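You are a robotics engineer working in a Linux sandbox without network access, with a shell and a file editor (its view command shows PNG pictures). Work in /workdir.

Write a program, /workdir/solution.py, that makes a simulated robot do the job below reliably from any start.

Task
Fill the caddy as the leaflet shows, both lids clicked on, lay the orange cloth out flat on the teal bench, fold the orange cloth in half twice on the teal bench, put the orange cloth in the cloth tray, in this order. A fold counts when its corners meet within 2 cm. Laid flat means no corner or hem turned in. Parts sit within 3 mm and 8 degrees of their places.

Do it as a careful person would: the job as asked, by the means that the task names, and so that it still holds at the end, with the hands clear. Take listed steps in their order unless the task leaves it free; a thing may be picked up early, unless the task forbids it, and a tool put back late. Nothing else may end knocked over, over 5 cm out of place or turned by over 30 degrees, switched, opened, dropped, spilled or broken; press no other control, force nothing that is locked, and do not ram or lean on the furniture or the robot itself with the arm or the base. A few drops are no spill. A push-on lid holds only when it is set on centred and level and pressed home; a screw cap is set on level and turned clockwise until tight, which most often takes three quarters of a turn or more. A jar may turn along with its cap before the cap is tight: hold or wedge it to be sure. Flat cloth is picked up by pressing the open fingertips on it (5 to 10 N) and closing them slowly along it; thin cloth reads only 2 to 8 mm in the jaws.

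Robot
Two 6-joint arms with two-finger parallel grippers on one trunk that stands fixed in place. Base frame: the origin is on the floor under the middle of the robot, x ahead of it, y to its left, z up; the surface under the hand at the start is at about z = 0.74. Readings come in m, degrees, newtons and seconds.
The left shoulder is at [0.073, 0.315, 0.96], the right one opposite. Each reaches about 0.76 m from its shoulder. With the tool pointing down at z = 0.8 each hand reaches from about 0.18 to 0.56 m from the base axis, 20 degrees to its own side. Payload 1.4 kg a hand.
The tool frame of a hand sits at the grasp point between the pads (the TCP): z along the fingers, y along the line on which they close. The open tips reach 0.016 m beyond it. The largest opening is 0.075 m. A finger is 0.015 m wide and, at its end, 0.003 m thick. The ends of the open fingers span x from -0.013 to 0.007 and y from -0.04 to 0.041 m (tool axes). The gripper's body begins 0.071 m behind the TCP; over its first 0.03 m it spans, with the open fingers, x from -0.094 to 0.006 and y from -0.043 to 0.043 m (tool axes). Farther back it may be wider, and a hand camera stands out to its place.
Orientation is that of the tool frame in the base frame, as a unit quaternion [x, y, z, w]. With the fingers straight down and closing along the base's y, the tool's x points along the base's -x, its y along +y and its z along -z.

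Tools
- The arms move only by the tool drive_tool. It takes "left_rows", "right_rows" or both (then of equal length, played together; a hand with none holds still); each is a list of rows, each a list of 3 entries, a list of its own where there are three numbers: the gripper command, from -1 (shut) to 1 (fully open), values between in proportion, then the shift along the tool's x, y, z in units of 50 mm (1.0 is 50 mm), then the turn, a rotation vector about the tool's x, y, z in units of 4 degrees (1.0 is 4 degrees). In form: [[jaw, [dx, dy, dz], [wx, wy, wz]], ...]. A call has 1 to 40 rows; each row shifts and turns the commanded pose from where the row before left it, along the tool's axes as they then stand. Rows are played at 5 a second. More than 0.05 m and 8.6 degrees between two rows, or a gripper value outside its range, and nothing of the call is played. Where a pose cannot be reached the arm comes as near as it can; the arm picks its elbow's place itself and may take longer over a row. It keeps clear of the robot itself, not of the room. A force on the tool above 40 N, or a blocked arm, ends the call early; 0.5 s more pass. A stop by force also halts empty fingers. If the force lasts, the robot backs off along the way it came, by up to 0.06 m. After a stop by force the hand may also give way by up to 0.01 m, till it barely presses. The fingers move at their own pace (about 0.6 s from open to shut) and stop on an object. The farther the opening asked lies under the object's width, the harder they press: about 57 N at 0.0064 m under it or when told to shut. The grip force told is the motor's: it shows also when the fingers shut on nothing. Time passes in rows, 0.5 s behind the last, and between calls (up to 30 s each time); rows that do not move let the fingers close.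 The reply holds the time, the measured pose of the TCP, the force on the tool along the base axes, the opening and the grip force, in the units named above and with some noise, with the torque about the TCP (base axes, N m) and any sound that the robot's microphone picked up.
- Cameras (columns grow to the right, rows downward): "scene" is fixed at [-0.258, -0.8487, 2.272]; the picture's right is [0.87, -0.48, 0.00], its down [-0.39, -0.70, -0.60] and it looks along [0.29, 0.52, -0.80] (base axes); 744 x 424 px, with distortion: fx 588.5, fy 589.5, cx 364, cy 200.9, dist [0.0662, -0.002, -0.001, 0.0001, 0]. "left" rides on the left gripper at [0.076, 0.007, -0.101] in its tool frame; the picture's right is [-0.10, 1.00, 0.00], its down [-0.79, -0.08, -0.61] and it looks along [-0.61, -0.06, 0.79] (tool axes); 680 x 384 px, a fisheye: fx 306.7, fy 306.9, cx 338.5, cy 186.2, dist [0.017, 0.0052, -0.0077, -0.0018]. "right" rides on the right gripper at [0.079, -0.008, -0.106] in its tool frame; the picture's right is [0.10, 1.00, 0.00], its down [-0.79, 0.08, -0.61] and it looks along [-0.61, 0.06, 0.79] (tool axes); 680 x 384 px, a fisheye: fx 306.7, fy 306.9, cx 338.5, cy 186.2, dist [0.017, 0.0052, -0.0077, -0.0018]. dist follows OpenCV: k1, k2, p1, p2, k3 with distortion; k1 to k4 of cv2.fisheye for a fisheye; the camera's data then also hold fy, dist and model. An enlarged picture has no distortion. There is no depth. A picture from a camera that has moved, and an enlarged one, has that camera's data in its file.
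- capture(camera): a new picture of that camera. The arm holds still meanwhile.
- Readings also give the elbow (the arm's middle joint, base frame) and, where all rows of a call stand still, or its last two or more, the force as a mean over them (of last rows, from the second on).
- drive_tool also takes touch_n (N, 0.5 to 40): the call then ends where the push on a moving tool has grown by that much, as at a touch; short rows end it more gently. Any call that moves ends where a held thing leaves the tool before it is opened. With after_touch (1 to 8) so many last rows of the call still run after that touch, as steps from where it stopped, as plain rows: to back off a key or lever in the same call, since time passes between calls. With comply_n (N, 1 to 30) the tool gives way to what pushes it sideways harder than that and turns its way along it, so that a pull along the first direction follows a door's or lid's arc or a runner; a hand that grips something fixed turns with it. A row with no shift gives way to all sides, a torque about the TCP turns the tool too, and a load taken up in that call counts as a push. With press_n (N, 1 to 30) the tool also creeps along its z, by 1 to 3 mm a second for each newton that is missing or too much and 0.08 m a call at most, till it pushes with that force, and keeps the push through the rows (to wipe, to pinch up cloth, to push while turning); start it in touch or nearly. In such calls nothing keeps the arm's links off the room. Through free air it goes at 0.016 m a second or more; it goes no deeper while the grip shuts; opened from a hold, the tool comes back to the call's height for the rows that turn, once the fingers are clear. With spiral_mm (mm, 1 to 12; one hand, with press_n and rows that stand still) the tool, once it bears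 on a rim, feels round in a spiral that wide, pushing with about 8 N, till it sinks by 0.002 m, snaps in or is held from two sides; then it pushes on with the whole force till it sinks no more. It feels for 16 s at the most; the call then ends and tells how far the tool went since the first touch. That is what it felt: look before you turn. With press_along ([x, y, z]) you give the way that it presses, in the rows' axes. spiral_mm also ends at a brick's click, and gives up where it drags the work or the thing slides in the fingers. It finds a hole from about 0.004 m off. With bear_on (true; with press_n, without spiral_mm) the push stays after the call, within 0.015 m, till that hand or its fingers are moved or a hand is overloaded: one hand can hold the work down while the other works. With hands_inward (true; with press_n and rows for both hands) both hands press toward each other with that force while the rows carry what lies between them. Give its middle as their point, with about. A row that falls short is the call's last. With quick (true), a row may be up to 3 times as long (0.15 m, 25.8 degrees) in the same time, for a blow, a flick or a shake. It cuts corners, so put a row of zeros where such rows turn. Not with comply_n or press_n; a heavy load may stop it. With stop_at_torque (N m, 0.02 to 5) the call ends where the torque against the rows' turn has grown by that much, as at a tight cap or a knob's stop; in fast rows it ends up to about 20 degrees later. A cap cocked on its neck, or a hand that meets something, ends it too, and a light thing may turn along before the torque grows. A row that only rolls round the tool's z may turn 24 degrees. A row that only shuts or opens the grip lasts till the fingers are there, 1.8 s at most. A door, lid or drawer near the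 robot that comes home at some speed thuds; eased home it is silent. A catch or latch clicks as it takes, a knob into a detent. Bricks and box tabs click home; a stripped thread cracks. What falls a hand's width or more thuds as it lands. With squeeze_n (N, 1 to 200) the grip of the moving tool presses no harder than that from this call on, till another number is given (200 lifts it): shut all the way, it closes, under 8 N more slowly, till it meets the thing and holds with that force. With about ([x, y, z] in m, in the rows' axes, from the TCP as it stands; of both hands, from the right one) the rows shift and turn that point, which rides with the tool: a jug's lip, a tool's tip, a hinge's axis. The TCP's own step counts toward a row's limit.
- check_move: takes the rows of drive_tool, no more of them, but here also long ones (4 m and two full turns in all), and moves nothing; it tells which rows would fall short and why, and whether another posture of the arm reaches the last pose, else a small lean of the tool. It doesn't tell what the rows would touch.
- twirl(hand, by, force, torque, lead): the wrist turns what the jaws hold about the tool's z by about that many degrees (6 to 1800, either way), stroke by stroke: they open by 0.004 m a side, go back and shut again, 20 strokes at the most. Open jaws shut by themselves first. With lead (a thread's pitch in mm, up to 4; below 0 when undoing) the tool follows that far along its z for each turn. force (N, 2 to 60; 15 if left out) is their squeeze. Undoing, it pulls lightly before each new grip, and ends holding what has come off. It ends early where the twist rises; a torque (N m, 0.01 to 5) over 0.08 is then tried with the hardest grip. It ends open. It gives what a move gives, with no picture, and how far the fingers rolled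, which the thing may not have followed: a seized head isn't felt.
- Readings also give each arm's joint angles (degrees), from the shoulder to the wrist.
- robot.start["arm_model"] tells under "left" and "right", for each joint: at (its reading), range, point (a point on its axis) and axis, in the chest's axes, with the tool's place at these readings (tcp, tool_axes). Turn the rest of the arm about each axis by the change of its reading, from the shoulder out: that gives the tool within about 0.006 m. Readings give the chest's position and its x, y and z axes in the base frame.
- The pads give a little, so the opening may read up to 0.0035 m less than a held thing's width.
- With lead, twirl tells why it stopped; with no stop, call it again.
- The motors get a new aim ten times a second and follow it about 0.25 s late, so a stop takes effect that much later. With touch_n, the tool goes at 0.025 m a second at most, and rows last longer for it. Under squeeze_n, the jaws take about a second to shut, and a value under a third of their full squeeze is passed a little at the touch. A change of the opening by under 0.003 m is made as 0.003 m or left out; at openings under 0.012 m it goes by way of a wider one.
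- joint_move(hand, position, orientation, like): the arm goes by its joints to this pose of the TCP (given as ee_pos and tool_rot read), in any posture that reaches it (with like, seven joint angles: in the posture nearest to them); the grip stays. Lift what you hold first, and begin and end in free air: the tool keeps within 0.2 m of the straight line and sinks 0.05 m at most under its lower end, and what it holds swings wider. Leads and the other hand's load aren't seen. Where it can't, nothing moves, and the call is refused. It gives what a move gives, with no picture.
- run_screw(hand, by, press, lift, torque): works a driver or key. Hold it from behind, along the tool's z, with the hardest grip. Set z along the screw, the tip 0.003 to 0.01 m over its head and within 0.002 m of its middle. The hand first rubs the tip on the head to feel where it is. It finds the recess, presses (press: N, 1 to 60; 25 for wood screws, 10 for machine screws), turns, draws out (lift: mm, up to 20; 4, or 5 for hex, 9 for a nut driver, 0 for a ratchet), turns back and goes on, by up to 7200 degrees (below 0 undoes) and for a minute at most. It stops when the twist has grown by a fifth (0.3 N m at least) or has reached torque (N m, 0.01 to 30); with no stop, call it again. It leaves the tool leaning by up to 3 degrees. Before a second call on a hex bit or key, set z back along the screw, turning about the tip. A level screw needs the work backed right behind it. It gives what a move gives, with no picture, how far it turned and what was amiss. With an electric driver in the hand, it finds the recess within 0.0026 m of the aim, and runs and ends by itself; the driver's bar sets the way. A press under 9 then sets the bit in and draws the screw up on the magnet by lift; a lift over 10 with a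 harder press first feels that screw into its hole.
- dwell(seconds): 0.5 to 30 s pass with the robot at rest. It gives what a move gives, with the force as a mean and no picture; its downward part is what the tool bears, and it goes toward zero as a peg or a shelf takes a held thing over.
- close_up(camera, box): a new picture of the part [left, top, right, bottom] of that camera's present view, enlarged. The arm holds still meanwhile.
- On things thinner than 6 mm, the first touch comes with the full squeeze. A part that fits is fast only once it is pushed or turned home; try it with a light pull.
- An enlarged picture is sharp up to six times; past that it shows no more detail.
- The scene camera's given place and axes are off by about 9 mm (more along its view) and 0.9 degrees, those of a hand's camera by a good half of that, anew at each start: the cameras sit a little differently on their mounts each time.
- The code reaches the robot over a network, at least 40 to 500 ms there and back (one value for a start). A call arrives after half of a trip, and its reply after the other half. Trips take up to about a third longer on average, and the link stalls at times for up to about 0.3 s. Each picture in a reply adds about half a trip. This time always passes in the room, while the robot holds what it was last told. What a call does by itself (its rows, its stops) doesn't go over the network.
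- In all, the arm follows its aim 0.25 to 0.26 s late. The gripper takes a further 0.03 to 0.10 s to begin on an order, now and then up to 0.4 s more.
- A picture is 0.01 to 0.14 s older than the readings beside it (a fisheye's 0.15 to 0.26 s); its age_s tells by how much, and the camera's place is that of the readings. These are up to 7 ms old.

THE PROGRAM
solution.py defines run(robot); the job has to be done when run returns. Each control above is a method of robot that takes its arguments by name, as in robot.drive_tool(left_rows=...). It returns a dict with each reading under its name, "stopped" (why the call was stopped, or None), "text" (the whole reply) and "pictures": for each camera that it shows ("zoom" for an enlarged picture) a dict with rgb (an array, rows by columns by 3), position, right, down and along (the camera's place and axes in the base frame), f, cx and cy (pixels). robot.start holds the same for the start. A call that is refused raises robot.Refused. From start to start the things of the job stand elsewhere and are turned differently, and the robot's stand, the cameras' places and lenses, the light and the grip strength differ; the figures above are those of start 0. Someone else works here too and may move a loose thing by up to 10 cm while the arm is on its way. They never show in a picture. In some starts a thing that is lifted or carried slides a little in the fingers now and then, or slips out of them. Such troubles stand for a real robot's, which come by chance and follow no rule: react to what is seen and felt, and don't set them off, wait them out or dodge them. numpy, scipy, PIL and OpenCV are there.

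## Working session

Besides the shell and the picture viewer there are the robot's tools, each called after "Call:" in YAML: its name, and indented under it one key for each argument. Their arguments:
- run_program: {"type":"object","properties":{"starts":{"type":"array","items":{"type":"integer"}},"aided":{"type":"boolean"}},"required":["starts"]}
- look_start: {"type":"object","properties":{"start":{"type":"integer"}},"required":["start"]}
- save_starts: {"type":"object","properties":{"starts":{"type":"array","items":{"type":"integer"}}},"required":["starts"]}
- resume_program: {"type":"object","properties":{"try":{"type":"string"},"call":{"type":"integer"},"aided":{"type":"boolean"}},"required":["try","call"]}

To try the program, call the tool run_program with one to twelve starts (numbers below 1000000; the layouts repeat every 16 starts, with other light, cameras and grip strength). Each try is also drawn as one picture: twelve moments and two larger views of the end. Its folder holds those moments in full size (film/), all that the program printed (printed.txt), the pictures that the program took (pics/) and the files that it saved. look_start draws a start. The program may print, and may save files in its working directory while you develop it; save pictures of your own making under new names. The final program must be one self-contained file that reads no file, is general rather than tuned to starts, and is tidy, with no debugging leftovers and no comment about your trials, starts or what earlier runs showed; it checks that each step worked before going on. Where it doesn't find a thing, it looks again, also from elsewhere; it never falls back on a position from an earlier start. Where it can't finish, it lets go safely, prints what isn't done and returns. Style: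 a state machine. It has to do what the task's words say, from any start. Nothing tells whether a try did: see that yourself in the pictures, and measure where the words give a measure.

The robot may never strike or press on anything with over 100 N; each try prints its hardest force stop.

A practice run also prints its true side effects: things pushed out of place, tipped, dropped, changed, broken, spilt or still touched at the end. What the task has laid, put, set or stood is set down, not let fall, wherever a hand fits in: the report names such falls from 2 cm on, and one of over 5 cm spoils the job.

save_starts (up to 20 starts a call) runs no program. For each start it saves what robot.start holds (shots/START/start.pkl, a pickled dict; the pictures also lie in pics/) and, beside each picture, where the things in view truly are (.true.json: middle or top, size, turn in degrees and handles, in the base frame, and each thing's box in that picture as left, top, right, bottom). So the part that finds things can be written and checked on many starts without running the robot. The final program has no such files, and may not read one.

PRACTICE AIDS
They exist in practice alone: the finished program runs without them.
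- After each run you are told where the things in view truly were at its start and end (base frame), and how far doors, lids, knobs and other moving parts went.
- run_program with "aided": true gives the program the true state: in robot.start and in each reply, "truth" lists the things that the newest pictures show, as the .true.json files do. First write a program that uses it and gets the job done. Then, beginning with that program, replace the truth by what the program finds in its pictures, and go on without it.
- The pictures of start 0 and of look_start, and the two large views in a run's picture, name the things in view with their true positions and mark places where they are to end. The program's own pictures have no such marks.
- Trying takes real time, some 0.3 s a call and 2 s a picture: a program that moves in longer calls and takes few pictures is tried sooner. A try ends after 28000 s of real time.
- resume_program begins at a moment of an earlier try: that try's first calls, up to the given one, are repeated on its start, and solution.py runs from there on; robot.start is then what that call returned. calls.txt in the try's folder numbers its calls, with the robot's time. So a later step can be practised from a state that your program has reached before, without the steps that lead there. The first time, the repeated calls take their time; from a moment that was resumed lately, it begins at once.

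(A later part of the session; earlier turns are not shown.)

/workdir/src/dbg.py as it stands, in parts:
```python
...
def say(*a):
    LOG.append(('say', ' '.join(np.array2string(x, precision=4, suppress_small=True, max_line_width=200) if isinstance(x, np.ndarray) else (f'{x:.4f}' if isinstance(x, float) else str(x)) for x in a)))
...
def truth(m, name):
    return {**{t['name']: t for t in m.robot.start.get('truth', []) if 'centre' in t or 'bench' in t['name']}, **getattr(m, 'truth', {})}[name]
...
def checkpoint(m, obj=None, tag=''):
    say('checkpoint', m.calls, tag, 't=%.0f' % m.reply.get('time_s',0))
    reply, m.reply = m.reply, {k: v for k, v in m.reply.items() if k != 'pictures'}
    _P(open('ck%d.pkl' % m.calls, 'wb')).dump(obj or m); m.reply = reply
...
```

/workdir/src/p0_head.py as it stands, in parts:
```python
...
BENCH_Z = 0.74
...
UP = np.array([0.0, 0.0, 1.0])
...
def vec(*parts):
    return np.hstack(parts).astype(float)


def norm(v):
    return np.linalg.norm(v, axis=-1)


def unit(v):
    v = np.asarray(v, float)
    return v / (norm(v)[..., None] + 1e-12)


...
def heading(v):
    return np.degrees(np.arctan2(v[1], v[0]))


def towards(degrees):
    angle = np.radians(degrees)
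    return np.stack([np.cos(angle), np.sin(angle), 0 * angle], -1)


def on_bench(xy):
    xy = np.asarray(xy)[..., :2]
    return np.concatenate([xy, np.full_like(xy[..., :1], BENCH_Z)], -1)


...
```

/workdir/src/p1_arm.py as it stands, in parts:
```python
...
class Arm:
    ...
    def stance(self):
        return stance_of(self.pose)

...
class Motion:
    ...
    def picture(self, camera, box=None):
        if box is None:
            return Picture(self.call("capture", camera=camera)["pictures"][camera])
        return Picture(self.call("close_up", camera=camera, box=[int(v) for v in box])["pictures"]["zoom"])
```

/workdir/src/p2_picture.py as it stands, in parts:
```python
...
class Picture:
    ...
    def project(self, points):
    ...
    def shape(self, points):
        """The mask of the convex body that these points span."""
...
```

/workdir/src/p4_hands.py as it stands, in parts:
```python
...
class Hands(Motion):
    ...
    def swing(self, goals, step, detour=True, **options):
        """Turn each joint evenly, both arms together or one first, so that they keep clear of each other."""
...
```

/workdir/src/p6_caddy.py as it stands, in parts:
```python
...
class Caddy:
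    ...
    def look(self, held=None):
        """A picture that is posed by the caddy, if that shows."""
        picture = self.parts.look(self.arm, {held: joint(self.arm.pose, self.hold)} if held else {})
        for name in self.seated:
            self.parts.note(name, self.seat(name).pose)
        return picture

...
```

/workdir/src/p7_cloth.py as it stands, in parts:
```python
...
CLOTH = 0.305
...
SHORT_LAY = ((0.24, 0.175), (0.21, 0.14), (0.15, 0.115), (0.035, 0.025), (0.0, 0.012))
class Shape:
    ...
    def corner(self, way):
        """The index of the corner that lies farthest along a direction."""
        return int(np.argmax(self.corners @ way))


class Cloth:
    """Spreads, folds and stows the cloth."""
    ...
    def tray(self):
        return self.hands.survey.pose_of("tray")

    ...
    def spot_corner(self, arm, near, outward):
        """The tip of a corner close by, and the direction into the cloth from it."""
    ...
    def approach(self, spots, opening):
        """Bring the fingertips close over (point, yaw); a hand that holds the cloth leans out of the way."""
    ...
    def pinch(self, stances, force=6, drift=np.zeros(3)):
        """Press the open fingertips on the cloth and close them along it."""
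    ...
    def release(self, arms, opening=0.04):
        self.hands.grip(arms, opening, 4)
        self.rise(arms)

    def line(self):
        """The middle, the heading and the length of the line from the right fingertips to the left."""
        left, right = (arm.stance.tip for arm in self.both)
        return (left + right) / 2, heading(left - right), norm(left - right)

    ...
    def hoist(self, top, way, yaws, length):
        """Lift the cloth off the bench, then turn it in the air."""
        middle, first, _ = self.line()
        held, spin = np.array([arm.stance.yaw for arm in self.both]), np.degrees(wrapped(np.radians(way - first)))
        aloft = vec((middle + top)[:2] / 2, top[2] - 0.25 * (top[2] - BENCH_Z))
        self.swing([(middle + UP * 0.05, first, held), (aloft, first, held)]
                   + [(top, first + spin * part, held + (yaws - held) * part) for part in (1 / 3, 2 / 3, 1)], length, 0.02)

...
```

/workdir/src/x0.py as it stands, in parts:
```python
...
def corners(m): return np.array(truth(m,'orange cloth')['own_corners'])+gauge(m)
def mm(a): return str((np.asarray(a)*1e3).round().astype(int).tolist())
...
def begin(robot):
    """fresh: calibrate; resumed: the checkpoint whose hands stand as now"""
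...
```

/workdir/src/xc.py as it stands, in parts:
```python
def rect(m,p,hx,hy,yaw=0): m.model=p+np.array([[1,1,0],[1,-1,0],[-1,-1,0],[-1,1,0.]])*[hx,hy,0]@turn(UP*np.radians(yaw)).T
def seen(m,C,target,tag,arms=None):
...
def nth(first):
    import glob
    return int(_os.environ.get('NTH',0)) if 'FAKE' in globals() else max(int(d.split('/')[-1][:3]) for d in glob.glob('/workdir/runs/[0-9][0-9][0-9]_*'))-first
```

```bash
cd /workdir/src; cat p4_hands.py dbg.py x0.py xc.py x6.py build.sh
```

```text
# ------------------------------------------------------------ looking and going

CRUISE = 0.95
ARM_GAP = 0.012
VIEWS = ((0, 0, 0, 0.36), (-50, 10, 15, 0.30), (45, 25, -15, 0.33), (-20, 35, 0, 0.40), (25, -8, 20, 0.30),
         (-75, 0, -15, 0.33), (70, 5, 10, 0.32))
YAW_STEPS, LEAN_STEPS = (grid.ravel() for grid in np.meshgrid(np.arange(-120.0, 121, 6), np.arange(-60.0, 81, 4)))
SHELF = Plan((0.13, -0.25), (0.75, 0.8), 0.003)
Post = namedtuple("Post", "foot radius height")


class Hands(Motion):
    """Motion that is guided by the hand cameras."""

    def __init__(self, robot):
        super().__init__(robot)
        self.survey = Survey(self.arms.values())
        self.left, self.right = self.arms["left"], self.arms["right"]
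        self.own = {self.left: "caddy", self.right: "tray"}
        self.posts, self.maps = {}, {}

    def look(self, arm, box=None, fixtures=(), search=False):
        """A posed picture; the named fixtures in it refine the calibration."""
        picture = self.survey.adopt(self.picture(arm.name, box), arm)
        picture.shows = [name for name in fixtures if self.survey.observe(picture, name, search)]
        return picture

    @staticmethod
    def viewing(arm, target, rot, distance, down=17.0, aside=0.0):
        """The tool's pose from which a target shows at these angles from the fingers' direction."""
        sight = unit(vec(-np.tan(np.radians(down)), np.tan(np.radians(aside)), 1))
        return Pose(target - rot @ (sight * distance + arm.mount.p), rot)

    @staticmethod
    def bearing(arm, point):
        return heading(point - arm.chain.base)

    def gaps(self, points, ignore=()):
        """How far points are from the fixed things, the robot's platform and the standing parts."""
        x, y, z = np.moveaxis(to_local(self.survey.pose_of("caddy"), points), -1, 0)
        caddy, tray = FIXTURES["caddy"], FIXTURES["tray"]
        across = np.abs(to_local(self.survey.pose_of("tray"), points)[..., :2]).max(-1)
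        gaps = {"caddy": np.maximum.reduce([np.abs(x) - caddy.half[0], np.abs(y) - caddy.half[1], z - caddy.height]),
                "leaflet": np.maximum.reduce([0.05 + 0.6 * z - 0.8 * x, -0.19 - y, z - 0.26]),
                "walls": np.minimum(0.29 - x, 0.37 - y),
                "platform": norm(np.maximum(points[..., ::2] - PLATFORM_EDGE, 0)) - 0.008,
                "tray": np.maximum(np.abs(across - tray.half[0] + 0.003) - 0.003, z - tray.height)}
        for name, (foot, radius, height) in self.posts.items():
            gaps[name] = np.maximum(norm(points[..., :2] - foot[:2]) - radius, points[..., 2] - foot[2] - height)
        if self.maps:
            cells = tuple(np.moveaxis(np.clip(SHELF.index(points), 0, np.array(SHELF.xy.shape[:2]) - 1).astype(int), -1, 0))
            gaps["leaflet"] = np.maximum(gaps["leaflet"], self.maps["covered"][cells] - 0.3 * z - 0.005)
            gaps["cloth"] = np.maximum(self.maps["cloth"][cells] + 0.004, z - 0.055)
        return np.minimum.reduce([gap for name, gap in gaps.items() if name not in ignore])

    def clearance(self, arm, poses, opening, ignore=()):
        """How far a hand keeps from all things at each of several poses; only the fingers may touch the bench."""
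        fingers, body = (carried(poses, points) for points in hand_points(opening))
        forearm = self.gaps(arm.balls(poses)[..., 5:, :]) - BALL_RADII[5:]
        return np.concatenate([self.gaps(fingers, ignore), self.gaps(body), body[..., 2] - BENCH_Z, forearm], -1).min(-1)

    def stances(self, wishes, opening, sag=0.0, gap=ARM_GAP):
        """The stances nearest to the wished ones that are in reach and clear of all things and of each other."""
        options = []
        for arm, (tip, yaw, lean) in wishes.items():
            yaws, leans = yaw + YAW_STEPS, lean + LEAN_STEPS
            poses = tipped(tip, yaws, leans)
            costs = np.hypot(arm.strictness * YAW_STEPS, 1.3 * LEAN_STEPS)
            costs = 0.3 * costs if arm.laden else costs + 30 * (leans < -0.5)
            good = np.flatnonzero(arm.comfortable(poses, sag) & (leans > (-40 if arm.laden else -15)))
            clear = self.clearance(arm, picked(poses, good), arm.width if arm.laden else opening)
            if np.all(clear < 0):
                raise Trouble(f"the {arm.name} hand finds no room at {np.round(tip, 3)}")
            costs[good] = np.hypot(costs[good], 8000 * np.maximum(0.012 - clear, 0))
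            good = good[clear >= 0]
            options.append((costs[good] ** 2, yaws[good], leans[good], arm.balls(picked(poses, good))))
        options += [(np.zeros(1), None, None, arm.balls(arm.pose)[None]) for arm in self.own if arm not in wishes]
        return {arm: Stance(wishes[arm].tip, yaws[i], leans[i])
                for arm, (_, yaws, leans, _), i in zip(wishes, options, self._pair(*options, gap))}

    @staticmethod
    def _pair(first, second, gap):
        """The cheapest pair of two arms' options in which they keep clear of each other."""
        order = np.argsort(first[0][:, None] + second[0], axis=None)
        for start in range(0, min(len(order), 100000), 2000):
            i, j = np.divmod(order[start:start + 2000], len(second[0]))
            clear = np.flatnonzero(apart(first[3][i], second[3][j]) > gap)
            if len(clear):
                return i[clear[0]], j[clear[0]]
        raise Trouble("the hands would meet")

    def _course(self, ways, gap):
        """Joint readings along lists of wished stances, and the index of the wish that each is on its way to."""
        knots = {arm: np.array([vec(*stance) for stance in (arm.stance, *way)]) for arm, way in ways.items()}
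        for way in knots.values():
            way[:, 3] = np.unwrap(way[:, 3], period=360)
        lengths = np.max([norm(np.diff(way, axis=0) * [1, 1, 1, 0.002, 0.002]) for way in knots.values()], 0)
        paths, legs, last = {arm: [] for arm in ways}, [], {arm: way[0] for arm, way in knots.items()}
        for i, length in enumerate(lengths):
            for part in np.linspace(0, 1, int(length / 0.04) + 2)[1:]:
                wishes = {arm: way[i] + (way[i + 1] - way[i]) * part for arm, way in knots.items()}
                stay = 0.0 if (i, part) == (len(lengths) - 1, 1) else 0.3
                wishes = {arm: Stance(wish[:3], *(wish + (last[arm] - wish) * stay)[3:]) for arm, wish in wishes.items()}
                for arm, stance in self.stances(wishes, max(arm.jaw for arm in ways), gap=gap).items():
                    last[arm] = vec(*stance)
                    paths[arm].append(arm.solve(tipped(*stance)))
                legs.append(i)
        return paths, legs

    def sweep(self, ways, step=0.015, **options):
        """Take the fingertips through lists of wished stances, with more room if the robot finds the arms too near."""
        for gap in ARM_GAP + np.array([0.0, 0.015, 0.03]):
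            paths, legs = self._course(ways, gap)
            if self.through(paths, step, **options):
                return
            if self.reply["stopped"]:
                break
            leg = legs[np.argmin(sum(norm(path - arm.q) for arm, path in paths.items()))]
            ways, step = {arm: way[leg:] for arm, way in ways.items()}, step * 0.7
        raise Trouble(f"a move was stopped: {self.reply['stopped'] or 'out of reach'}")

    def raised(self, arm, pose, height):
        """A reachable pose at least this high, over or else behind the given one."""
        lifted = shifted(pose, UP * max(height - pose.p[2], 0))
        yaw = self.bearing(arm, pose.p)
        for back, lean in itertools.product((0, 0.03, 0.06, 0.1, 0.15), (0, 8, 16, 25)):
            goal = Pose(lifted.p - towards(yaw) * back, turn(towards(yaw - 90) * np.radians(lean)) @ pose.R)
            if arm.reaches(goal):
                return goal
        raise Trouble(f"the {arm.name} hand has no room above {np.round(pose.p, 3)}")

    def swing(self, goals, step, detour=True, **options):
        """Turn each joint evenly, both arms together or one first, so that they keep clear of each other."""
        ways = {arm: np.linspace(arm.q, arm.joints_for(goals[arm]) if arm in goals else arm.q, 11) for arm in self.own}
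        left, right = (arm.balls(stacked([arm.true_pose(q, arm.errors) for q in way])) for arm, way in ways.items())
        gaps, even = apart(left[:, None], right), np.arange(11)
        early, late = np.minimum(np.arange(21), 10), np.maximum(np.arange(21) - 10, 0)
        timing = max(((even, even), (early, late), (late, early)), key=lambda t: min(gaps[t][1:-1].min(), 2 * ARM_GAP))
        if detour and gaps[timing].min() < min(gaps[0, 0], ARM_GAP) - 0.008 and not any(arm.laden for arm in ways):
            homes = {arm: self.home(arm) for arm in self.own}
            return self.swing(homes, step, False) and self.swing(goals, step, False, **options)
        return self.through({arm: ways[arm][steps[1:]] for arm, steps in zip(ways, timing) if arm in goals}, step,
                            **options)

    def travel(self, goals, height=CRUISE, **options):
        """Go up, across and down to the goals."""
        overs = {arm: self.raised(arm, goal, height) for arm, goal in goals.items()}
        low = any(goal.p[2] < height for goal in goals.values())
        for pace in (0.025, 0.015, 0.01):
            ups = {arm: self.raised(arm, arm.pose, height) for arm in goals if arm.pose.p[2] < height - 0.02}
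            if ((not ups or self.straight(ups, pace)) and self.swing(overs, 1.6 * pace, **({} if low else options))
                    and (not low or self.straight(goals, pace, **options))):
                return
            if self.reply["stopped"]:
                break
        raise Trouble(f"a move was stopped: {self.reply['stopped'] or 'out of reach'}")

    @staticmethod
    def home(arm):
        """A pose on the hand's own side, high over the bench's front edge."""
        yaw = np.sign(arm.chain.base[1]) * 25
        return Pose(vec(arm.chain.base[:2], 1.0) + towards(yaw) * 0.24, pointing(yaw))

    def park(self, *arms):
        self.travel({arm: self.home(arm) for arm in arms}, jaws=OPEN)

    def find_fixtures(self):
        """Look about until each hand has seen its own fingers and, roughly, the fixture on its side."""
        blind, places = set(self.own), {}
        for aside, out, yaw in ((0, 0.22, 0), (0.1, 0.22, 25), (-0.1, 0.22, -25), (0, 0.3, 0), (0.1, 0.27, -40),
                                (-0.1, 0.27, 40), (0, 0.18, 50), (0, 0.18, -50)):
            arms = [arm for arm in self.own if arm in blind or arm not in places]
            if not arms:
                break
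            self.travel({arm: Pose(vec(arm.chain.base[:2] + [out, aside], 1.0), pointing(yaw, 8)) for arm in arms},
                        jaws=OPEN, rest=1)
            for arm in arms:
                picture = self.look(arm)
                if arm in blind and self.survey.observe_fingers(picture):
                    blind.remove(arm)
                place = self.survey.match(picture, self.own[arm])
                if place is not None:
                    places[arm] = vec(place[:2], BENCH_Z)
        if len(places) < len(self.own):
            raise Trouble("the caddy or the tray was not found")
        return places

    def fixture_view(self, arm, target, swing, lean, roll, distance):
        tray, yaw = self.own[arm] == "tray", self.bearing(arm, target) + swing * np.sign(arm.chain.base[1])
        for more, farther, down in itertools.product((0, 10, 20), (0, 0.04, -0.03), (19, 25)):
            rot = turn(towards(yaw) * np.radians(roll)) @ pointing(yaw, lean + more)
            goal = self.viewing(arm, target, rot, distance + farther + 0.04 * tray, down + 6 * tray)
            if goal.p[2] > 0.9 and arm.comfortable(goal):
                return goal
        return None

    def calibrate(self):
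        """Look at the fixtures from many sides, which tells how the arms truly stand."""
        places, seen = self.find_fixtures(), dict.fromkeys(self.own, 0)
        for view in VIEWS * 2:
            goals = {arm: self.fixture_view(arm, places[arm], *view) for arm in self.own if seen[arm] < 6}
            goals = {arm: goal for arm, goal in goals.items() if goal is not None}
            if goals:
                self.travel(goals, 0.9, rest=1)
            for arm in goals:
                if self.look(arm, fixtures=[self.own[arm]], search=True).shows:
                    places[arm] = self.survey.pose_of(self.own[arm]).p
                    seen[arm] += 1
        if min(seen.values()) < 3:
            raise Trouble("the caddy or the tray was not seen clearly")
        for arm, other in ((self.left, self.right), (self.right, self.left)):
            self.park(other)
            self.look_across(arm, self.own[other])
        self.park(self.right)

    def look_across(self, arm, name):
        """Look at the other hand's fixture, which ties the two arms' calibrations together."""
        target, side = self.survey.pose_of(name).p, np.sign(arm.chain.base[1])
        for spot in ((0.33, 0.02 * side), (0.42, 0.08 * side), (0.25, 0.0)):
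            yaw = heading(target - vec(spot, 0))
            goal = Pose(vec(spot, 1.02), pointing(yaw, 25))
            if arm.comfortable(goal):
                self.travel({arm: goal}, rest=1)
                if self.look(arm, fixtures=[name], search=True).shows:
                    return


import pickle as _pk, time as _tm, os as _os, traceback as _tb
LOG = []
def log(*a):
    LOG.append(a)
def say(*a):
    LOG.append(('say', ' '.join(np.array2string(x, precision=4, suppress_small=True, max_line_width=200) if isinstance(x, np.ndarray) else (f'{x:.4f}' if isinstance(x, float) else str(x)) for x in a)))
def dump():
    _pk.dump(LOG, open('log.pkl', 'wb'))
    open('say.txt', 'w').write('\n'.join(e[1] for e in LOG if e[0] == 'say')+'\n')
_call = Motion.call
def _logged(self, control, **arguments):
    r = _call(self, control, **arguments)
    self.calls = getattr(self, 'calls', 0) + 1
    if r.get('truth'): self.truth = {**getattr(self,'truth',{}), **{t['name']: t for t in r['truth'] if 'centre' in t or 'bench' in t['name']}}
    LOG.append(('call', self.calls, control, arguments, r))
    return r
Motion.call = _logged
_look = Hands.look
def _looked(self, arm, *a, **k):
    p = _look(self, arm, *a, **k)
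    LOG.append(('look', self.calls, arm.name, tuple(p.pose), tuple(p.tool), p.opening, self.survey.state.copy()))
    return p
Hands.look = _looked
def truth(m, name):
    return {**{t['name']: t for t in m.robot.start.get('truth', []) if 'centre' in t or 'bench' in t['name']}, **getattr(m, 'truth', {})}[name]
def gauge(m):
    if 'centre' not in truth(m,'cloth tray'): m.truth['cloth tray']['centre']=m.truth['cloth tray']['top']
    return vec((m.survey.pose_of('caddy').p[:2] - truth(m, 'cleaning caddy')['centre'][:2] + m.survey.pose_of('tray').p[:2] - truth(m, 'cloth tray')['centre'][:2]) / 2, 0)
class _P(_pk.Pickler):
    def persistent_id(self, o):
        if o is _ROBOT[0]: return 'robot'
        if isinstance(o, type) and globals().get(o.__name__) is o and o.__module__ == __name__: return 'class:' + o.__name__
class _U(_pk.Unpickler):
    def persistent_load(self, i): return _ROBOT[0] if i == 'robot' else globals()[i[6:]]
_ROBOT = [None]
def checkpoint(m, obj=None, tag=''):
    say('checkpoint', m.calls, tag, 't=%.0f' % m.reply.get('time_s',0))
    reply, m.reply = m.reply, {k: v for k, v in m.reply.items() if k != 'pictures'}
    _P(open('ck%d.pkl' % m.calls, 'wb')).dump(obj or m); m.reply = reply
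def restore(path):
    o = _U(open(path, 'rb')).load(); m = getattr(o, 'hands', o)
    m.__dict__.setdefault('maps',{}); m.__dict__.setdefault('snaps',0)
    for a in m.arms.values(): a.__dict__.setdefault('astray', False); a.chain=Chain(_ROBOT[0].start['arm_model'][a.name], np.array(_ROBOT[0].start['chest position'])) if 'FAKE' in globals() else a.chain
    return o
def guarded(robot, work):
    _ROBOT[0] = robot
    try: work(robot)
    except Exception as e: say("EXC",repr(e),[(f.name,f.lineno) for f in _tb.extract_tb(e.__traceback__)][1:]); print("EXC",repr(e)[:150])
    finally: dump()
def run(robot): guarded(robot, work)
def corners(m): return np.array(truth(m,'orange cloth')['own_corners'])+gauge(m)
def mm(a): return str((np.asarray(a)*1e3).round().astype(int).tolist())
def tell(m,tag):
    t=truth(m,'orange cloth'); say(tag,m.calls,'open',t['lies_open'],'top',t['top_z'],mm(corners(m)))
def _js(s):
    import json; return json.load(open(f'/workdir/shots/{s}/pics/000_scene.true.json'))['things']
def layout(robot):
    if 'FAKE' in globals(): return FAKE
    def key(T): return np.array([t for t in T if t['name']=='orange cloth'][0]['own_corners'])
    k=int(np.argmin([np.abs(key(_js(s))-key(robot.start['truth'])).sum() for s in range(16)]))
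    base=_pk.load(open(f'/workdir/shots/{k}/start.pkl','rb'))['pictures']['scene']
    return k+16*int(norm(np.array(base['position'])-robot.start['pictures']['scene']['position'])>1e-3)
def begin(robot):
    """fresh: calibrate; resumed: the checkpoint whose hands stand as now"""
    import glob
    if 'FAKE' in globals():
        m=restore(glob.glob('/workdir/runs/018_start0/ck*.pkl')[0]); m.posts={}; m.variant=FAKE; m.stage=0
        for a in m.arms.values(): a.told=a.chain.forward(a.q)
        if _os.environ.get('XY'):
            X,Y=map(float,_os.environ['XY'].split(',')); m.survey.state[38:40]=X-.005,Y+.26; m.survey.state[41:43]=X-.105,Y-.4
            m.posts={n:Post(to_world(m.survey.pose_of('caddy'),vec(x,y,.006)),r,.1) for n,(x,y,r) in HOLES.items()}
        return m
    if RESUME=='auto':
        import glob
        q=np.array(robot.start['left_joint angles']+robot.start['right_joint angles']) if 'left_ee_pos' in robot.start else None
        run,call=eval(open('/workdir/next.txt').read())[nth(FIRST)]; ck=sorted(glob.glob('/workdir/runs/%s/ck*.pkl'%run),key=lambda f:int(f.split('ck')[-1][:-4])); m=restore([f for f in ck if int(f.split('ck')[-1][:-4])<=call][-1])
        m.calls=call; m.call('dwell',seconds=.5)
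        for a in m.arms.values(): a.jaw=a.width*(a.width>.005); a.astray=True; m.regain(a)
        return m
    if RESUME: return restore('/workdir/runs/%s.pkl'%RESUME)
    m=Hands(robot); m.variant=layout(robot); m.stage=0; m.calibrate()
    m.truth={**{t['name']:t for t in robot.start['truth'] if 'centre' in t},**m.truth}; checkpoint(m); return m

def rect(m,p,hx,hy,yaw=0): m.model=p+np.array([[1,1,0],[1,-1,0],[-1,-1,0],[-1,1,0.]])*[hx,hy,0]@turn(UP*np.radians(yaw)).T
def seen(m,C,target,tag,arms=None):
    if 'FAKE' in globals():
        try: C.see(target,arms)
        except Trouble as e:
            if 'not found' not in str(e) and 'not clear' not in str(e): raise
        q=m.model; d=q-q.mean(0); q=q[np.argsort(np.arctan2(d[:,1],d[:,0]))]
        return Shape(np.vstack([np.linspace(q[i-1],q[i],100) for i in range(4)])[:,:2])
    s=C.see(target,arms); t=truth(m,'orange cloth'); c=corners(m)
    log('see',m.calls,tag,s.outline[:,:2],s.tips[:,:2],c); d=np.sort(norm(c[:,None]-c[None])[np.triu_indices(4,1)])
    say(tag,m.calls,'open %.2f top %d'%(t['lies_open'],t['top_z']*1e3-740),'A%.2f U%.3f'%(s.area/CLOTH**2,s.unevenness()),'len',mm(s.lengths),'span',mm(s.spans),'gaps',mm(d[:2] if 'fold1' in tag else d[-2:] if tag[0]!='r' else d[:1]))
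    return s
_pinch=Cloth.pinch
def _p(self,st,*a,**k):
    try: _pinch(self,st,*a,**k)
    finally: say('  pinch',self.hands.calls,*['%s %.0f/%.0f w%.1f %s'%(a.name[0],*a.stance[1:],a.width*1e3,mm(a.stance.tip-s.tip)) for a,s in st.items()],*['held %.0f/%.0f'%a.stance[1:] for a in self.both if a.laden and a not in st])
Cloth.pinch=_p
_rel=Cloth.release
def _r(self,arms,*a,**k):
    say('  drop',self.hands.calls,*['%s %.0f/%.0f w%.1f %s'%(a.name[0],*a.stance[1:],a.width*1e3,mm(a.stance.tip)) for a in arms]); _rel(self,arms,*a,**k)
Cloth.release=_r
_sc=Cloth.spot_corner
def _s(self,arm,near,out):
    if 'FAKE' in globals(): return near,-out
    r=_sc(self,arm,near,out); c=corners(self.hands); c=c[np.argsort(norm(c-r[0]))[:2]]; say('  corner',self.hands.calls,'off',mm(r[0]-near),'true',mm(c-r[0])); return r
Cloth.spot_corner=_s
def nth(first):
    import glob
    return int(_os.environ.get('NTH',0)) if 'FAKE' in globals() else max(int(d.split('/')[-1][:3]) for d in glob.glob('/workdir/runs/[0-9][0-9][0-9]_*'))-first

def peek(m,F,H):
    L=m.left; m.park(m.right); m.travel({L:m.viewing(L,F,pointing(H-100,20),.2,10)},.85,rest=1,jaws=OPEN); m.look(L)
def flatten(m,C):
    c=C.site; rect(m,c,.12,.12); n=0; sides=[0,3,1,0,3,1]
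    for i in range(12):
        s=seen(m,C,c,'r%d'%i); near=s.centre[0]<.46
        if near and s.unevenness()<.045+.002*i: return s
        if s.area<.68*CLOTH**2 or n>5: C.spread(s,sides.pop(0)); c=C.site; n=0
        else: c=C.drag(s,near); n+=1
        rect(m,c,.152*(1 if i>1 else .9),.152)
    raise Trouble('not flat')
def work(robot):
    m=begin(robot); C=Cloth(m)
    if not hasattr(m,'flat'): m.flat=flatten(m,C); checkpoint(m,tag='flat')
    if not hasattr(m,'strip'):
        c,m.way=C.fold_once(m.flat); rect(m,c,.152,.076,m.way); m.strip=seen(m,C,c,'fold1',[m.left]); checkpoint(m,tag='strip')
    def tell(t): say(t,m.calls,mm((corners(m)-F)@np.array([towards(H),towards(H+90),UP]).T))
    if not hasattr(m,'packet'):
        F,H=C.fold_twice(m.strip,m.way); m.left.strictness=m.right.strictness=1; peek(m,F,H); tell('free'); C.smooth(F,H,.014); peek(m,F,H); tell('wiped')
        c=F-(towards(H)+towards(H+90))*.076; rect(m,c,.076,.076,H); m.packet=seen(m,C,c,'fold2'); m.way=H; checkpoint(m,tag='packet')
    C.stow(m.packet,m.way); rect(m,C.tray.p,.076,.076); seen(m,C,C.tray.p,'tray',[m.right]); checkpoint(m)
#!/bin/bash
cd /workdir/src; cat $(ls p[0-9]_*.py) "$@" > ../solution.py; [ $# -gt 0 ] && echo "RESUME='$R'" >> ../solution.py; python3 -c "import ast;ast.parse(open('../solution.py').read())"
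```

Call:
resume_program:
  try: "081_start0"
  call: 144
  aided: true

```text
start 0: the program ran to its end; ended at 307 s after 4 calls; force stops 0; side effects: none; picture: runs/084_start0/film.png
truly, at the start (base frame, m): blue pump dispenser middle [0.301, 0.291, 0.777], turned 115.0 degrees; white swab tube middle [0.367, 0.352, 0.779], turned 116.0 degrees; yellow cleaner dropper middle [0.385, 0.423, 0.785], turned -160.0 degrees; red dust blower middle [0.371, 0.285, 0.79], turned 88.0 degrees; steel dispenser lid middle [0.235, 0.328, 0.747], turned -95.0 degrees; green tube lid middle [0.36, 0.19, 0.747], turned -172.0 degrees; orange cloth middle [0.378, -0.047, 0.756], its own corners [[0.403, -0.012, 0.741], [0.451, -0.062, 0.741], [0.28, -0.117, 0.741], [0.263, 0.033, 0.743]], 31% lying open; teal bench top [0.49, 0.1, 0.74], turned -90.0 degrees; cloth tray top [0.385, -0.3, 0.744], turned -90.0 degrees; cleaning caddy middle [0.485, 0.36, 0.753], turned -90.0 degrees; cloth tray middle [0.385, -0.3, 0.752], turned -90.0 degrees
truly, at the end (base frame, m): blue pump dispenser middle [0.301, 0.291, 0.777], turned 115.0 degrees; white swab tube middle [0.367, 0.352, 0.779], turned 116.0 degrees; red dust blower middle [0.371, 0.285, 0.79], turned 88.0 degrees; steel dispenser lid middle [0.235, 0.328, 0.747], turned -95.0 degrees; green tube lid middle [0.366, 0.204, 0.747], turned -160.0 degrees; orange cloth middle [0.452, -0.029, 0.742], its own corners [[0.571, 0.095, 0.741], [0.286, -0.033, 0.749], [0.281, -0.016, 0.75], [0.567, 0.105, 0.741]], 50% lying open; teal bench top [0.49, 0.1, 0.74], turned -90.0 degrees; cloth tray top [0.385, -0.3, 0.744], turned -90.0 degrees; cloth tray middle [0.385, -0.3, 0.752], turned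 -90.0 degrees; cleaning caddy middle [0.485, 0.36, 0.753], turned -90.0 degrees
EXC Trouble('the cloth was not found')
```

```bash
cd /workdir; cat runs/084_start0/say.txt; ls runs/084_start0 runs/084_start0/pics; cat dev/cl.py; cat dev/fv.py
```

```text
  corner 147 off [6, 3, 0] true [[-4, 5, 10], [1, -12, 9]]
EXC Trouble('the cloth was not found') [('work', 2068), ('zfold', 2050), ('_s', 1984), ('spot_corner', 1697), ('_outline', 1683)]
runs/084_start0:
calls.txt
film
film.png
log.pkl
pics
printed.txt
say.txt
solution.py

runs/084_start0/pics:
178_right.json
178_right.png
181_left.json
181_left.png
182_right.json
182_right.png
from show import *
import sys
"""cl.py RUN[:START],... px cols [z|a] : zoom pictures (and with a all)"""
ims=[]; W=int(sys.argv[2])
for a in sys.argv[1].split(','):
    r,s,*ns=(a.split(':')+['*'])[:max(2,a.count(':')+1)]; LOG,calls,P=load(int(r),s)
    for n in map(int,ns) if ns else [n for n,p in P.items() if not p.fisheye]:
        im=bgr(P[n]); h,w=im.shape[:2]; H=int(W*.75); k=min(W/w,H/h) if w>h*1.2 else W/w; im=cv2.resize(im,None,fx=k,fy=k,interpolation=cv2.INTER_AREA); o=np.zeros((H,W,3),np.uint8); t=max((im.shape[0]-H)//2,0); im=im[t:t+H,:W]; o[:im.shape[0],:im.shape[1]]=im
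        cv2.putText(o,f'{r}:{s}:{n}',(5,14),0,.45,(0,255,255),1); ims.append(o)
k=int(sys.argv[3]); ims+=[ims[0]*0]*(-len(ims)%k); cv2.imwrite('/workdir/v/a.png',np.vstack([np.hstack(ims[i:i+k]) for i in range(0,len(ims),k)]))
from show import *
import sys,os
W=int(sys.argv[2]); ims=[]; tags=sys.argv[3].split(',')
for run in map(int,sys.argv[1].split(',')):
  for d in sorted(glob.glob('/workdir/runs/%03d_start*'%run),key=lambda s:int(s.split('start')[1])):
    s=d.split('start')[1]
    if len(sys.argv)>4 and s not in sys.argv[4].split(','): continue
    LOG,calls,P=load(run,s)
    for e in LOG:
        if e[0]=='see' and any(e[2].startswith(t) for t in tags):
            n=e[1]; c=(e[4].min(0)+e[4].max(0))/2; h=.19 if np.ptp(e[4],axis=0).max()>.24 else .13; pl=Plan(c-h,c+h,2*h/W); ps=[P[k] for k in range(n-4,n+1) if k in P and P[k].tool.p[2]>.88]
            vs=[p.read(p.rgb,pl.pixels(p,.742)) for p in ps]; w=[p.read(p.clear,pl.pixels(p,.742))>.99 for p in ps]; im=vs[0]
            for i,v in zip(vs[1:],w[1:]): im=np.where(v[...,None],i,im)
            im=np.uint8(im)[...,::-1].copy()
            for i,q in enumerate(e[5]): u=pl.index(q); cv2.circle(im,(int(u[1]),int(u[0])),3,[(255,0,0),(0,255,0),(0,0,0),(255,255,255)][i],1)
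            im=im[::-1,::-1][:W,:W].copy(); cv2.putText(im,f'{s} {e[2]} {n}',(3,12),0,.42,(0,255,255),1); ims.append(im)
k=int(os.environ.get("N",1400//W)); ims+=[ims[0]*0]*(-len(ims)%k); cv2.imwrite('/workdir/v/a.png',np.vstack([np.hstack(ims[i:i+k]) for i in range(0,len(ims),k)]))
```

```bash
cd /workdir; python3 -c "
import cv2,numpy as np
a=cv2.imread('runs/084_start0/pics/181_left.png'); b=cv2.imread('runs/084_start0/pics/182_right.png'); cv2.imwrite('v/a.png',np.hstack([a,b]))"; cat runs/084_start0/calls.txt | tail -8 | cut -c1-200; cat src/p2_picture.py
```

```text
141 299.2 s capture
142 300.7 s drive_tool
143 300.9 s capture
144 301.3 s capture
145 304.1 s drive_tool
146 306.1 s drive_tool
147 306.4 s capture
148 306.8 s capture


# ------------------------------------------------------------------ pictures

HUES = {"red": (-12, 14), "orange": (17, 39), "yellow": (42, 68), "green": (100, 150),
        "teal": (155, 194), "blue": (200, 235)}
Outline = namedtuple("Outline", "points tangents inward")
Edges = namedtuple("Edges", "points misses slopes tried")


class Picture:
    """A picture with its lens and the pose of its camera."""

    def __init__(self, data):
        self.rgb = data["rgb"]
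        self.pose = Pose(np.array(data["position"], float),
                         squared_up(np.array([data["right"], data["down"], data["along"]]).T))
        self.focal = np.array([data["f"], data.get("fy", data["f"])])
        self.centre = np.array([data["cx"], data["cy"]])
        self.fisheye = data.get("model") == "fisheye"
        self.dist = np.array(data.get("dist", np.zeros(4)), float)
        self.size = np.array(self.rgb.shape[1::-1])
        self.zoom = self.focal[0] / 307
        smooth = cv2.GaussianBlur(self.rgb.astype(np.float32) / 255, (0, 0), 0.7)
        self.hue, self.saturation, self.value = cv2.split(cv2.cvtColor(smooth, cv2.COLOR_RGB2HSV))
        light = (self.rgb.astype(np.float32) / 255) ** 2.2
        self.light = cv2.GaussianBlur(light, (0, 0), 0.7) * (100 / np.percentile(light[::4, ::4, 1], 70))
        self.tints = self.light @ np.float32([[1.5, 0, 0], [-0.35, -1, 0.4], [0, 1, 0]])
        self.clear = np.zeros(self.rgb.shape[:2], np.uint8)
        self.clear[2:-2, 2:-2] = 1
        if self.fisheye:
            rows, columns = np.indices(self.clear.shape)
            self.clear[np.hypot(columns - self.centre[0], rows - self.centre[1]) > 1.06 * self.focal[0]] = 0

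    def _bend(self, square):
        k = self.dist
        square = np.minimum(square, 2.1)
        return 1 + square * (k[0] + square * (k[1] + square * (k[2] + square * k[3])))

    def project(self, points):
        local = to_local(self.pose, points)
        flat, depth = local[..., :2], local[..., 2:]
        if self.fisheye:
            off = norm(flat)[..., None] + 1e-12
            angle = np.arctan2(off, depth)
            return flat / off * angle * self._bend(angle ** 2) * self.focal + self.centre
        return flat / np.maximum(depth, 1e-3) * self.focal + self.centre

    def rays(self, pixels):
        flat = (np.asarray(pixels, float) - self.centre) / self.focal
        if not self.fisheye:
            return unit(np.concatenate([flat, np.ones_like(flat[..., :1])], -1)) @ self.pose.R.T
        angle = off = norm(flat)[..., None] + 1e-12
        for _ in range(5):
            angle = off / self._bend(angle ** 2)
        return np.concatenate([flat / off * np.sin(angle), np.cos(angle)], -1) @ self.pose.R.T

    def on_plane(self, pixels, z):
        rays = self.rays(pixels)
        return self.pose.p + rays * (z - self.pose.p[2]) / np.minimum(rays[..., 2:], -1e-3)

    def colour(self, name):
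        """The mask of one colour."""
        if name == "dark":
            return (self.value < 0.42) & (self.saturation < 0.33)
        if name == "pale":
            return (self.value > 0.4) & (self.saturation < 0.25)
        if name == "bare":
            return self.saturation < 0.33
        low, high = HUES[name]
        floor = {"teal": 0.28, "orange": 0.55, "yellow": 0.5, "red": 0.45}.get(name, 0.38)
        return ((self.hue - low) % 360 < high - low) & (self.saturation > floor) & (self.value > 0.12)

    def mix(self, *weights):
        """A weighted sum of the channels, in linear light scaled to the picture's middle brightness."""
        return self.light @ np.float32(weights)

    @staticmethod
    def read(image, pixels, outside=0.0):
        """An image's values at an array of pixels."""
        pixels = np.asarray(pixels, np.float32)
        grid = pixels if pixels.ndim == 3 else pixels.reshape(-1, 1, 2)
        values = cv2.remap(image.astype(np.float32), grid, None, cv2.INTER_LINEAR,
                           borderMode=cv2.BORDER_CONSTANT, borderValue=[outside] * 3)
        return values.reshape(pixels.shape[:-1] + image.shape[2:])

    def shape(self, points):
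        """The mask of the convex body that these points span."""
        mask = np.zeros_like(self.clear)
        points = points[to_local(self.pose, points)[:, 2] > (-0.02 if self.fisheye else 0.005)]
        if len(points) > 2:
            pixels = np.rint(self.project(points).clip(-20000, 20000)).astype(np.int32)
            cv2.fillConvexPoly(mask, cv2.convexHull(pixels), 1)
        return mask

    def hide(self, points):
        self.clear[self.shape(points) > 0] = 0

    def edges(self, image, outline, reach, floor):
        """Find where an image rises on the way out across an outline; any change counts in a colour image."""
        points, tangents, inward = outline
        at = self.project(points)
        along = unit(self.project(points + tangents * 1e-4) - at)
        out = along[:, ::-1] * [1, -1]
        out *= -np.sign(((self.project(points + inward * 1e-4) - at) * out).sum(1))[:, None]
        seen = np.all([self.read(self.clear, at + out * side) > 0.99 for side in (-2, 2)], 0) if len(at) else []
        if not np.any(seen):
            return Edges(np.zeros((0, 3)), np.zeros(0), np.zeros((0, 3)), 0)
        points, at, along, out = points[seen], at[seen], along[seen], out[seen]
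        steps = np.arange(-reach - 3, reach + 3.01, 0.5)
        lines = at[:, None] + out[:, None] * steps[:, None]
        profile = sum(self.read(image, lines + along[:, None] * side) for side in (-1.5, 0, 1.5)) / 3
        rise = gaussian_filter1d(profile, 1.4, axis=1, order=1) * 2
        rise = (norm(rise) if rise.ndim == 3 else rise) * (self.read(self.clear, lines) > 0.99)
        peaks = (rise >= np.roll(rise, 1, 1)) & (rise >= np.roll(rise, -1, 1)) & (np.abs(steps) <= reach)
        best = (rise * peaks * np.exp(-0.5 * (steps / reach) ** 2)).argmax(1).clip(1, len(steps) - 2)
        rows = np.arange(len(at))
        before, peak, after = (rise[rows, best + k] for k in (-1, 0, 1))
        found = peaks[rows, best] & (peak > floor) & (before != 0) & (after != 0)
        offset = steps[best] + 0.25 * (before - after) / np.minimum(before - 2 * peak + after, -1e-9)
        slopes = np.stack([((self.project(points + axis * 1e-5) - at) * out).sum(1) for axis in np.eye(3)], 1) / 1e-5
        return Edges(points[found], -offset[found], slopes[found], len(at))


def joined(outlines):
    return Outline(*map(np.vstack, zip(*outlines)))


def placed(pose, outline):
    return Outline(to_world(pose, outline.points), outline.tangents @ pose.R.T, outline.inward @ pose.R.T)


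def segment(a, b, inward, spacing, spare=0.002):
    length = norm(b - a)
    parts = np.linspace(spare, length - spare, max(int(length / spacing), 2))[:, None] / length
    return Outline(a + (b - a) * parts, np.tile(unit(b - a), (len(parts), 1)), np.tile(inward, (len(parts), 1)))


def circle(centre, radius, count=32):
    angles = np.arange(count) * 2 * np.pi / count
    out = np.column_stack([np.cos(angles), np.sin(angles), np.zeros(count)])
    return Outline(centre + radius * out, np.cross(UP, out), -out)


def block(low, high, count=2):
    """A lattice of points that fills a box."""
    return np.array(list(itertools.product(*np.linspace(low, high, count).T)))


def finger_points(opening, margin=0.0):
    """Points on each of the two fingers, in tool axes: slices of nine from the tip to the root."""
    slices = ((TIP + margin, -0.007, 0.003), (-0.012, -0.026, 0.008), (-0.03, -0.039, 0.015), (-0.05, -0.06, 0.024),
              (-0.071, -0.094, 0.026))
    points = np.vstack([np.unique(block([back - margin, -margin, z], [0.006 + margin, thick + margin, z], 3), axis=0)
                        for z, back, thick in slices]) + [0, opening / 2, 0]
    return points, points * [1, -1, 1]


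def hand_points(opening):
    """Points on the fingers, and points on the gripper's body and camera, in tool axes."""
    fingers = np.vstack([np.vstack([points, (points[:-9] + points[9:]) / 2]) for points in finger_points(opening)])
    body = block([-0.094, -0.055, -0.13], [0.006, 0.055, -0.071], 5)
    shell = (np.abs(body - body.mean(0)) > np.ptp(body, axis=0) * 0.49).any(1)
    return fingers, np.vstack([body[shell], block([0.05, -0.025, -0.135], [0.098, 0.025, -0.097], 3)])


def robust_step(misses, slopes, offset, information, scale, noise):
    """The change of parameters that best cancels the misses, given a prior; and the information after it."""
    step = np.zeros(len(offset))
    for widen in (4, 2, 1, 1, 1):
        weights = 1 / (1 + ((misses + slopes @ step) / (scale * widen)) ** 2) ** 2 / noise ** 2
        total = slopes.T @ (weights[:, None] * slopes) + information
        step = -np.linalg.solve(total, slopes.T @ (weights * misses) + information @ offset)
    return step, total


class Plan:
    """A grid over the bench, on which pictures are seen from above."""

    def __init__(self, low, high, cell):
        self.low, self.cell = np.array(low), cell
        self.xy = np.stack(np.meshgrid(*(np.arange(a, b, cell) for a, b in zip(low, high)), indexing="ij"), -1)

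    def pixels(self, picture, z):
        return picture.project(np.dstack([self.xy, np.full(self.xy.shape[:2], z)]))

    def view(self, picture, image, z):
        return picture.read(image * picture.clear, self.pixels(picture, z))

    def index(self, points):
        return (np.asarray(points)[..., :2] - self.low) / self.cell

    def place(self, index):
        return self.low + np.asarray(index) * self.cell
```

View /workdir/v/a.png

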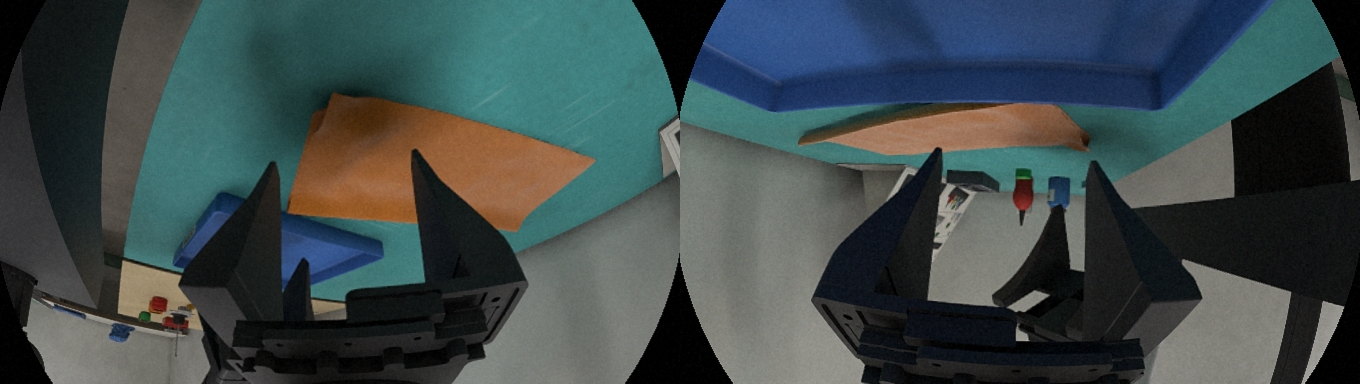

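```bash
cd /workdir/src; cp x7.py old7b.txt; cat > x7.py <<'EOF'

def closeup(m,arm,point,h=70):
    p=m.look(arm); u=p.project(point).clip([h+1,h*.6+1],[678-h,382-h*.6]); m.look(arm,[u[0]-h,u[1]-h*.6,u[0]+h,u[1]+h*.6])
def gaps(m,tag,way):
    c=corners(m); F=np.array([towards(way),towards(way+90),UP]).T; d=norm(c[:,None]-c[None]); say(tag,m.calls,'max',mm(d.max()),mm((c-c.mean(0)*[1,1,0]-UP*BENCH_Z)@F),'top',mm(truth(m,'orange cloth')['top_z']-.74))
def rel(m,tag,base,way): say(tag,m.calls,mm((corners(m)-base)@np.array([towards(way),towards(way+90),UP]).T))
def fold1(m,C,shape,delta,way=28.):
    ends=shape.middles[[3,1]]; ends+=unit(ends[::-1]-ends)*[[.012],[.012]]; ends-=unit(shape.middles[2]-shape.middles[0])*delta
    C.pinch(C.approach({arm:(end,heading(ends[0]-ends[1])) for arm,end in zip(C.both,ends)},.05))
    centre=vec(.43,max(-.01,C.tray.p[1]+.27),BENCH_Z)
    stops=[(centre+towards(way+90)*(back-CLOTH/4)+UP*height,way,np.array([way,way])) for back,height in SHORT_LAY]
    length=C.line()[2]+.003; C.hoist(*stops[0],length); C.swing(stops[1:],length,.012); C.release([m.left]); return centre

def zfold(m,C,s,depth,op,w2):
    L,R=C.both; way=m.way; near=np.array([s.corners[s.corner(towards(way+a))] for a in (135,225)]); way=heading(s.corners[s.corner(towards(way+45))]-near[0])
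    L.strictness=5
    if not R.laden: C.pinch(C.approach({R:(near[1]+towards(way)*.016+towards(way+90)*.012,way)},.05))
    st=C.approach({L:(near[0]+towards(way-45)*depth,way-45)},op)[L]
    tip,inward=C.spot_corner(L,near[0],towards(way+135))
    C.pinch({L:st._replace(tip=tip+inward*depth+UP*.001)})
    middle,hd,ln=C.line(); yaws=np.array([a.stance.yaw for a in C.both])-(hd-90)+w2; fw=towards(w2); L.strictness=R.strictness=2
    base=vec(.335,middle[1]+.05,BENCH_Z); at=lambda s_,h:(base+fw*s_+UP*h,w2+90,yaws)
    C.swing([(middle+UP*.04+towards(way)*.01,hd,yaws+hd-90-w2)],ln); closeup(m,L,L.stance.tip,130)
    C.swing([(middle+UP*.22+towards(way)*.09,hd,yaws+hd-90-w2),at(.03,.31),at(-.03,.30)],ln,.015); m.look(L); m.picture('scene'); rel(m,'hung',base,w2)
    C.swing([at(0,.265),at(.12,.19),at(.205,.135),at(.14,.125),at(.085,.09),at(.06,.045)],ln,.012); m.look(L); rel(m,'over',base,w2)
    say(' tips',mm((np.array([a.stance.tip for a in C.both])-base)@np.array([fw,towards(w2+90),UP]).T),*['%.0f/%.0f'%a.stance[1:] for a in C.both])
    for a in C.both: closeup(m,a,a.stance.tip-UP*.025-fw*.03,170)
    c=corners(m); low=c[np.argsort(c[:,2])[:2]].mean(0); goal=on_bench(low)+fw*(depth*.7+.008)-towards(w2+90)*(depth*.7+.004+ln/2)
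    if 'FAKE' in globals(): goal=base
    C.swing([(goal+UP*.012,w2+90,yaws)],ln,.008); m.look(L); rel(m,'down',base,w2); C.release(C.both,.05); L.strictness=R.strictness=1; m.way=w2
    return goal+fw*.055
def work(robot):
    m=begin(robot); C=Cloth(m); k=nth(84)
    if 'FAKE' in globals(): m.maps={}; m.way=28.; rect(m,vec(.43,-.01,.74),.152,.076,28); m.strip=seen(m,C,C.site,'x'); m.truth={'orange cloth':{'own_corners':m.model,'top_z':0},'cleaning caddy':{'centre':[0,0]},'cloth tray':{'centre':[0,0]}}
    if not hasattr(m,'strip'): c=fold1(m,C,m.flat,.004); m.way=28.; m.strip=seen(m,C,c,'fold1',[m.left]); checkpoint(m,tag='strip')
    c=zfold(m,C,m.strip,.024,.07,0.)
    rect(m,c,.076,.076,m.way); m.packet=seen(m,C,c,'fold2'); gaps(m,'free',m.way); checkpoint(m,tag='packet')
EOF
R=081_start0/ck144 ./build.sh dbg.py x0.py xc.py x7.py; cd ../dev; cat dry.sh; XY=.49,.1 NTH=0 G="EXC|UNR|calls|pinch |drop|tips" W=170 bash dry.sh 0
```

```text
for k in "$@"; do b=$((k%16)); n=$(ls ../runs/018_start$b/ck* | grep -o 'ck[0-9]*' | tr -d ck); echo "== $k"; K=$k python3 fake.py 018_start$b $n v | grep -E "${G:-EXC|calls|UNRE|pinch}" | cut -c1-${W:-60} | awk '{printf "%s | ", $0} END {print ""}'; done
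== 0
calls 38 t 59 |   pinch 44 l -17/-21 w2.0 [9, -1, -22] held 61/18 |  tips [[60, 148, 45], [59, -148, 45]] -22/0 57/-0 |   drop 59 l -22/0 w2.0 [335, 128, 752] r 75/12 w2.0 [334, -168, 752] | 
```

Call:
resume_program:
  try: "081_start0"
  call: 144
  aided: true

```text
start 0: the program ran to its end; ended at 361 s after 24 calls; force stops 1, the hardest at 40 N; side effects: wiping cloth is still touched; picture: runs/085_start0/film.png
truly, at the start (base frame, m): blue pump dispenser middle [0.301, 0.291, 0.777], turned 115.0 degrees; white swab tube middle [0.367, 0.352, 0.779], turned 116.0 degrees; yellow cleaner dropper middle [0.385, 0.423, 0.785], turned -160.0 degrees; red dust blower middle [0.371, 0.285, 0.79], turned 88.0 degrees; steel dispenser lid middle [0.235, 0.328, 0.747], turned -95.0 degrees; green tube lid middle [0.36, 0.19, 0.747], turned -172.0 degrees; orange cloth middle [0.378, -0.047, 0.756], its own corners [[0.403, -0.012, 0.741], [0.451, -0.062, 0.741], [0.28, -0.117, 0.741], [0.263, 0.033, 0.743]], 31% lying open; teal bench top [0.49, 0.1, 0.74], turned -90.0 degrees; cloth tray top [0.385, -0.3, 0.744], turned -90.0 degrees; cleaning caddy middle [0.485, 0.36, 0.753], turned -90.0 degrees; cloth tray middle [0.385, -0.3, 0.752], turned -90.0 degrees
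truly, at the end (base frame, m): blue pump dispenser middle [0.301, 0.291, 0.777], turned 115.0 degrees; white swab tube middle [0.367, 0.352, 0.779], turned 116.0 degrees; yellow cleaner dropper middle [0.385, 0.423, 0.785], turned -160.0 degrees; red dust blower middle [0.371, 0.285, 0.79], turned 88.0 degrees; steel dispenser lid middle [0.235, 0.328, 0.747], turned -95.0 degrees; green tube lid middle [0.366, 0.204, 0.747], turned -160.0 degrees; orange cloth middle [0.433, -0.047, 0.752], its own corners [[0.56, 0.071, 0.741], [0.282, -0.063, 0.748], [0.27, -0.075, 0.748], [0.544, 0.08, 0.741]], 42% lying open; teal bench top [0.49, 0.1, 0.74], turned -90.0 degrees; cloth tray top [0.385, -0.3, 0.744], turned -90.0 degrees; cloth tray middle [0.385, -0.3, 0.752], turned -90.0 degrees
EXC Trouble('the cloth is not in the fingers')
```

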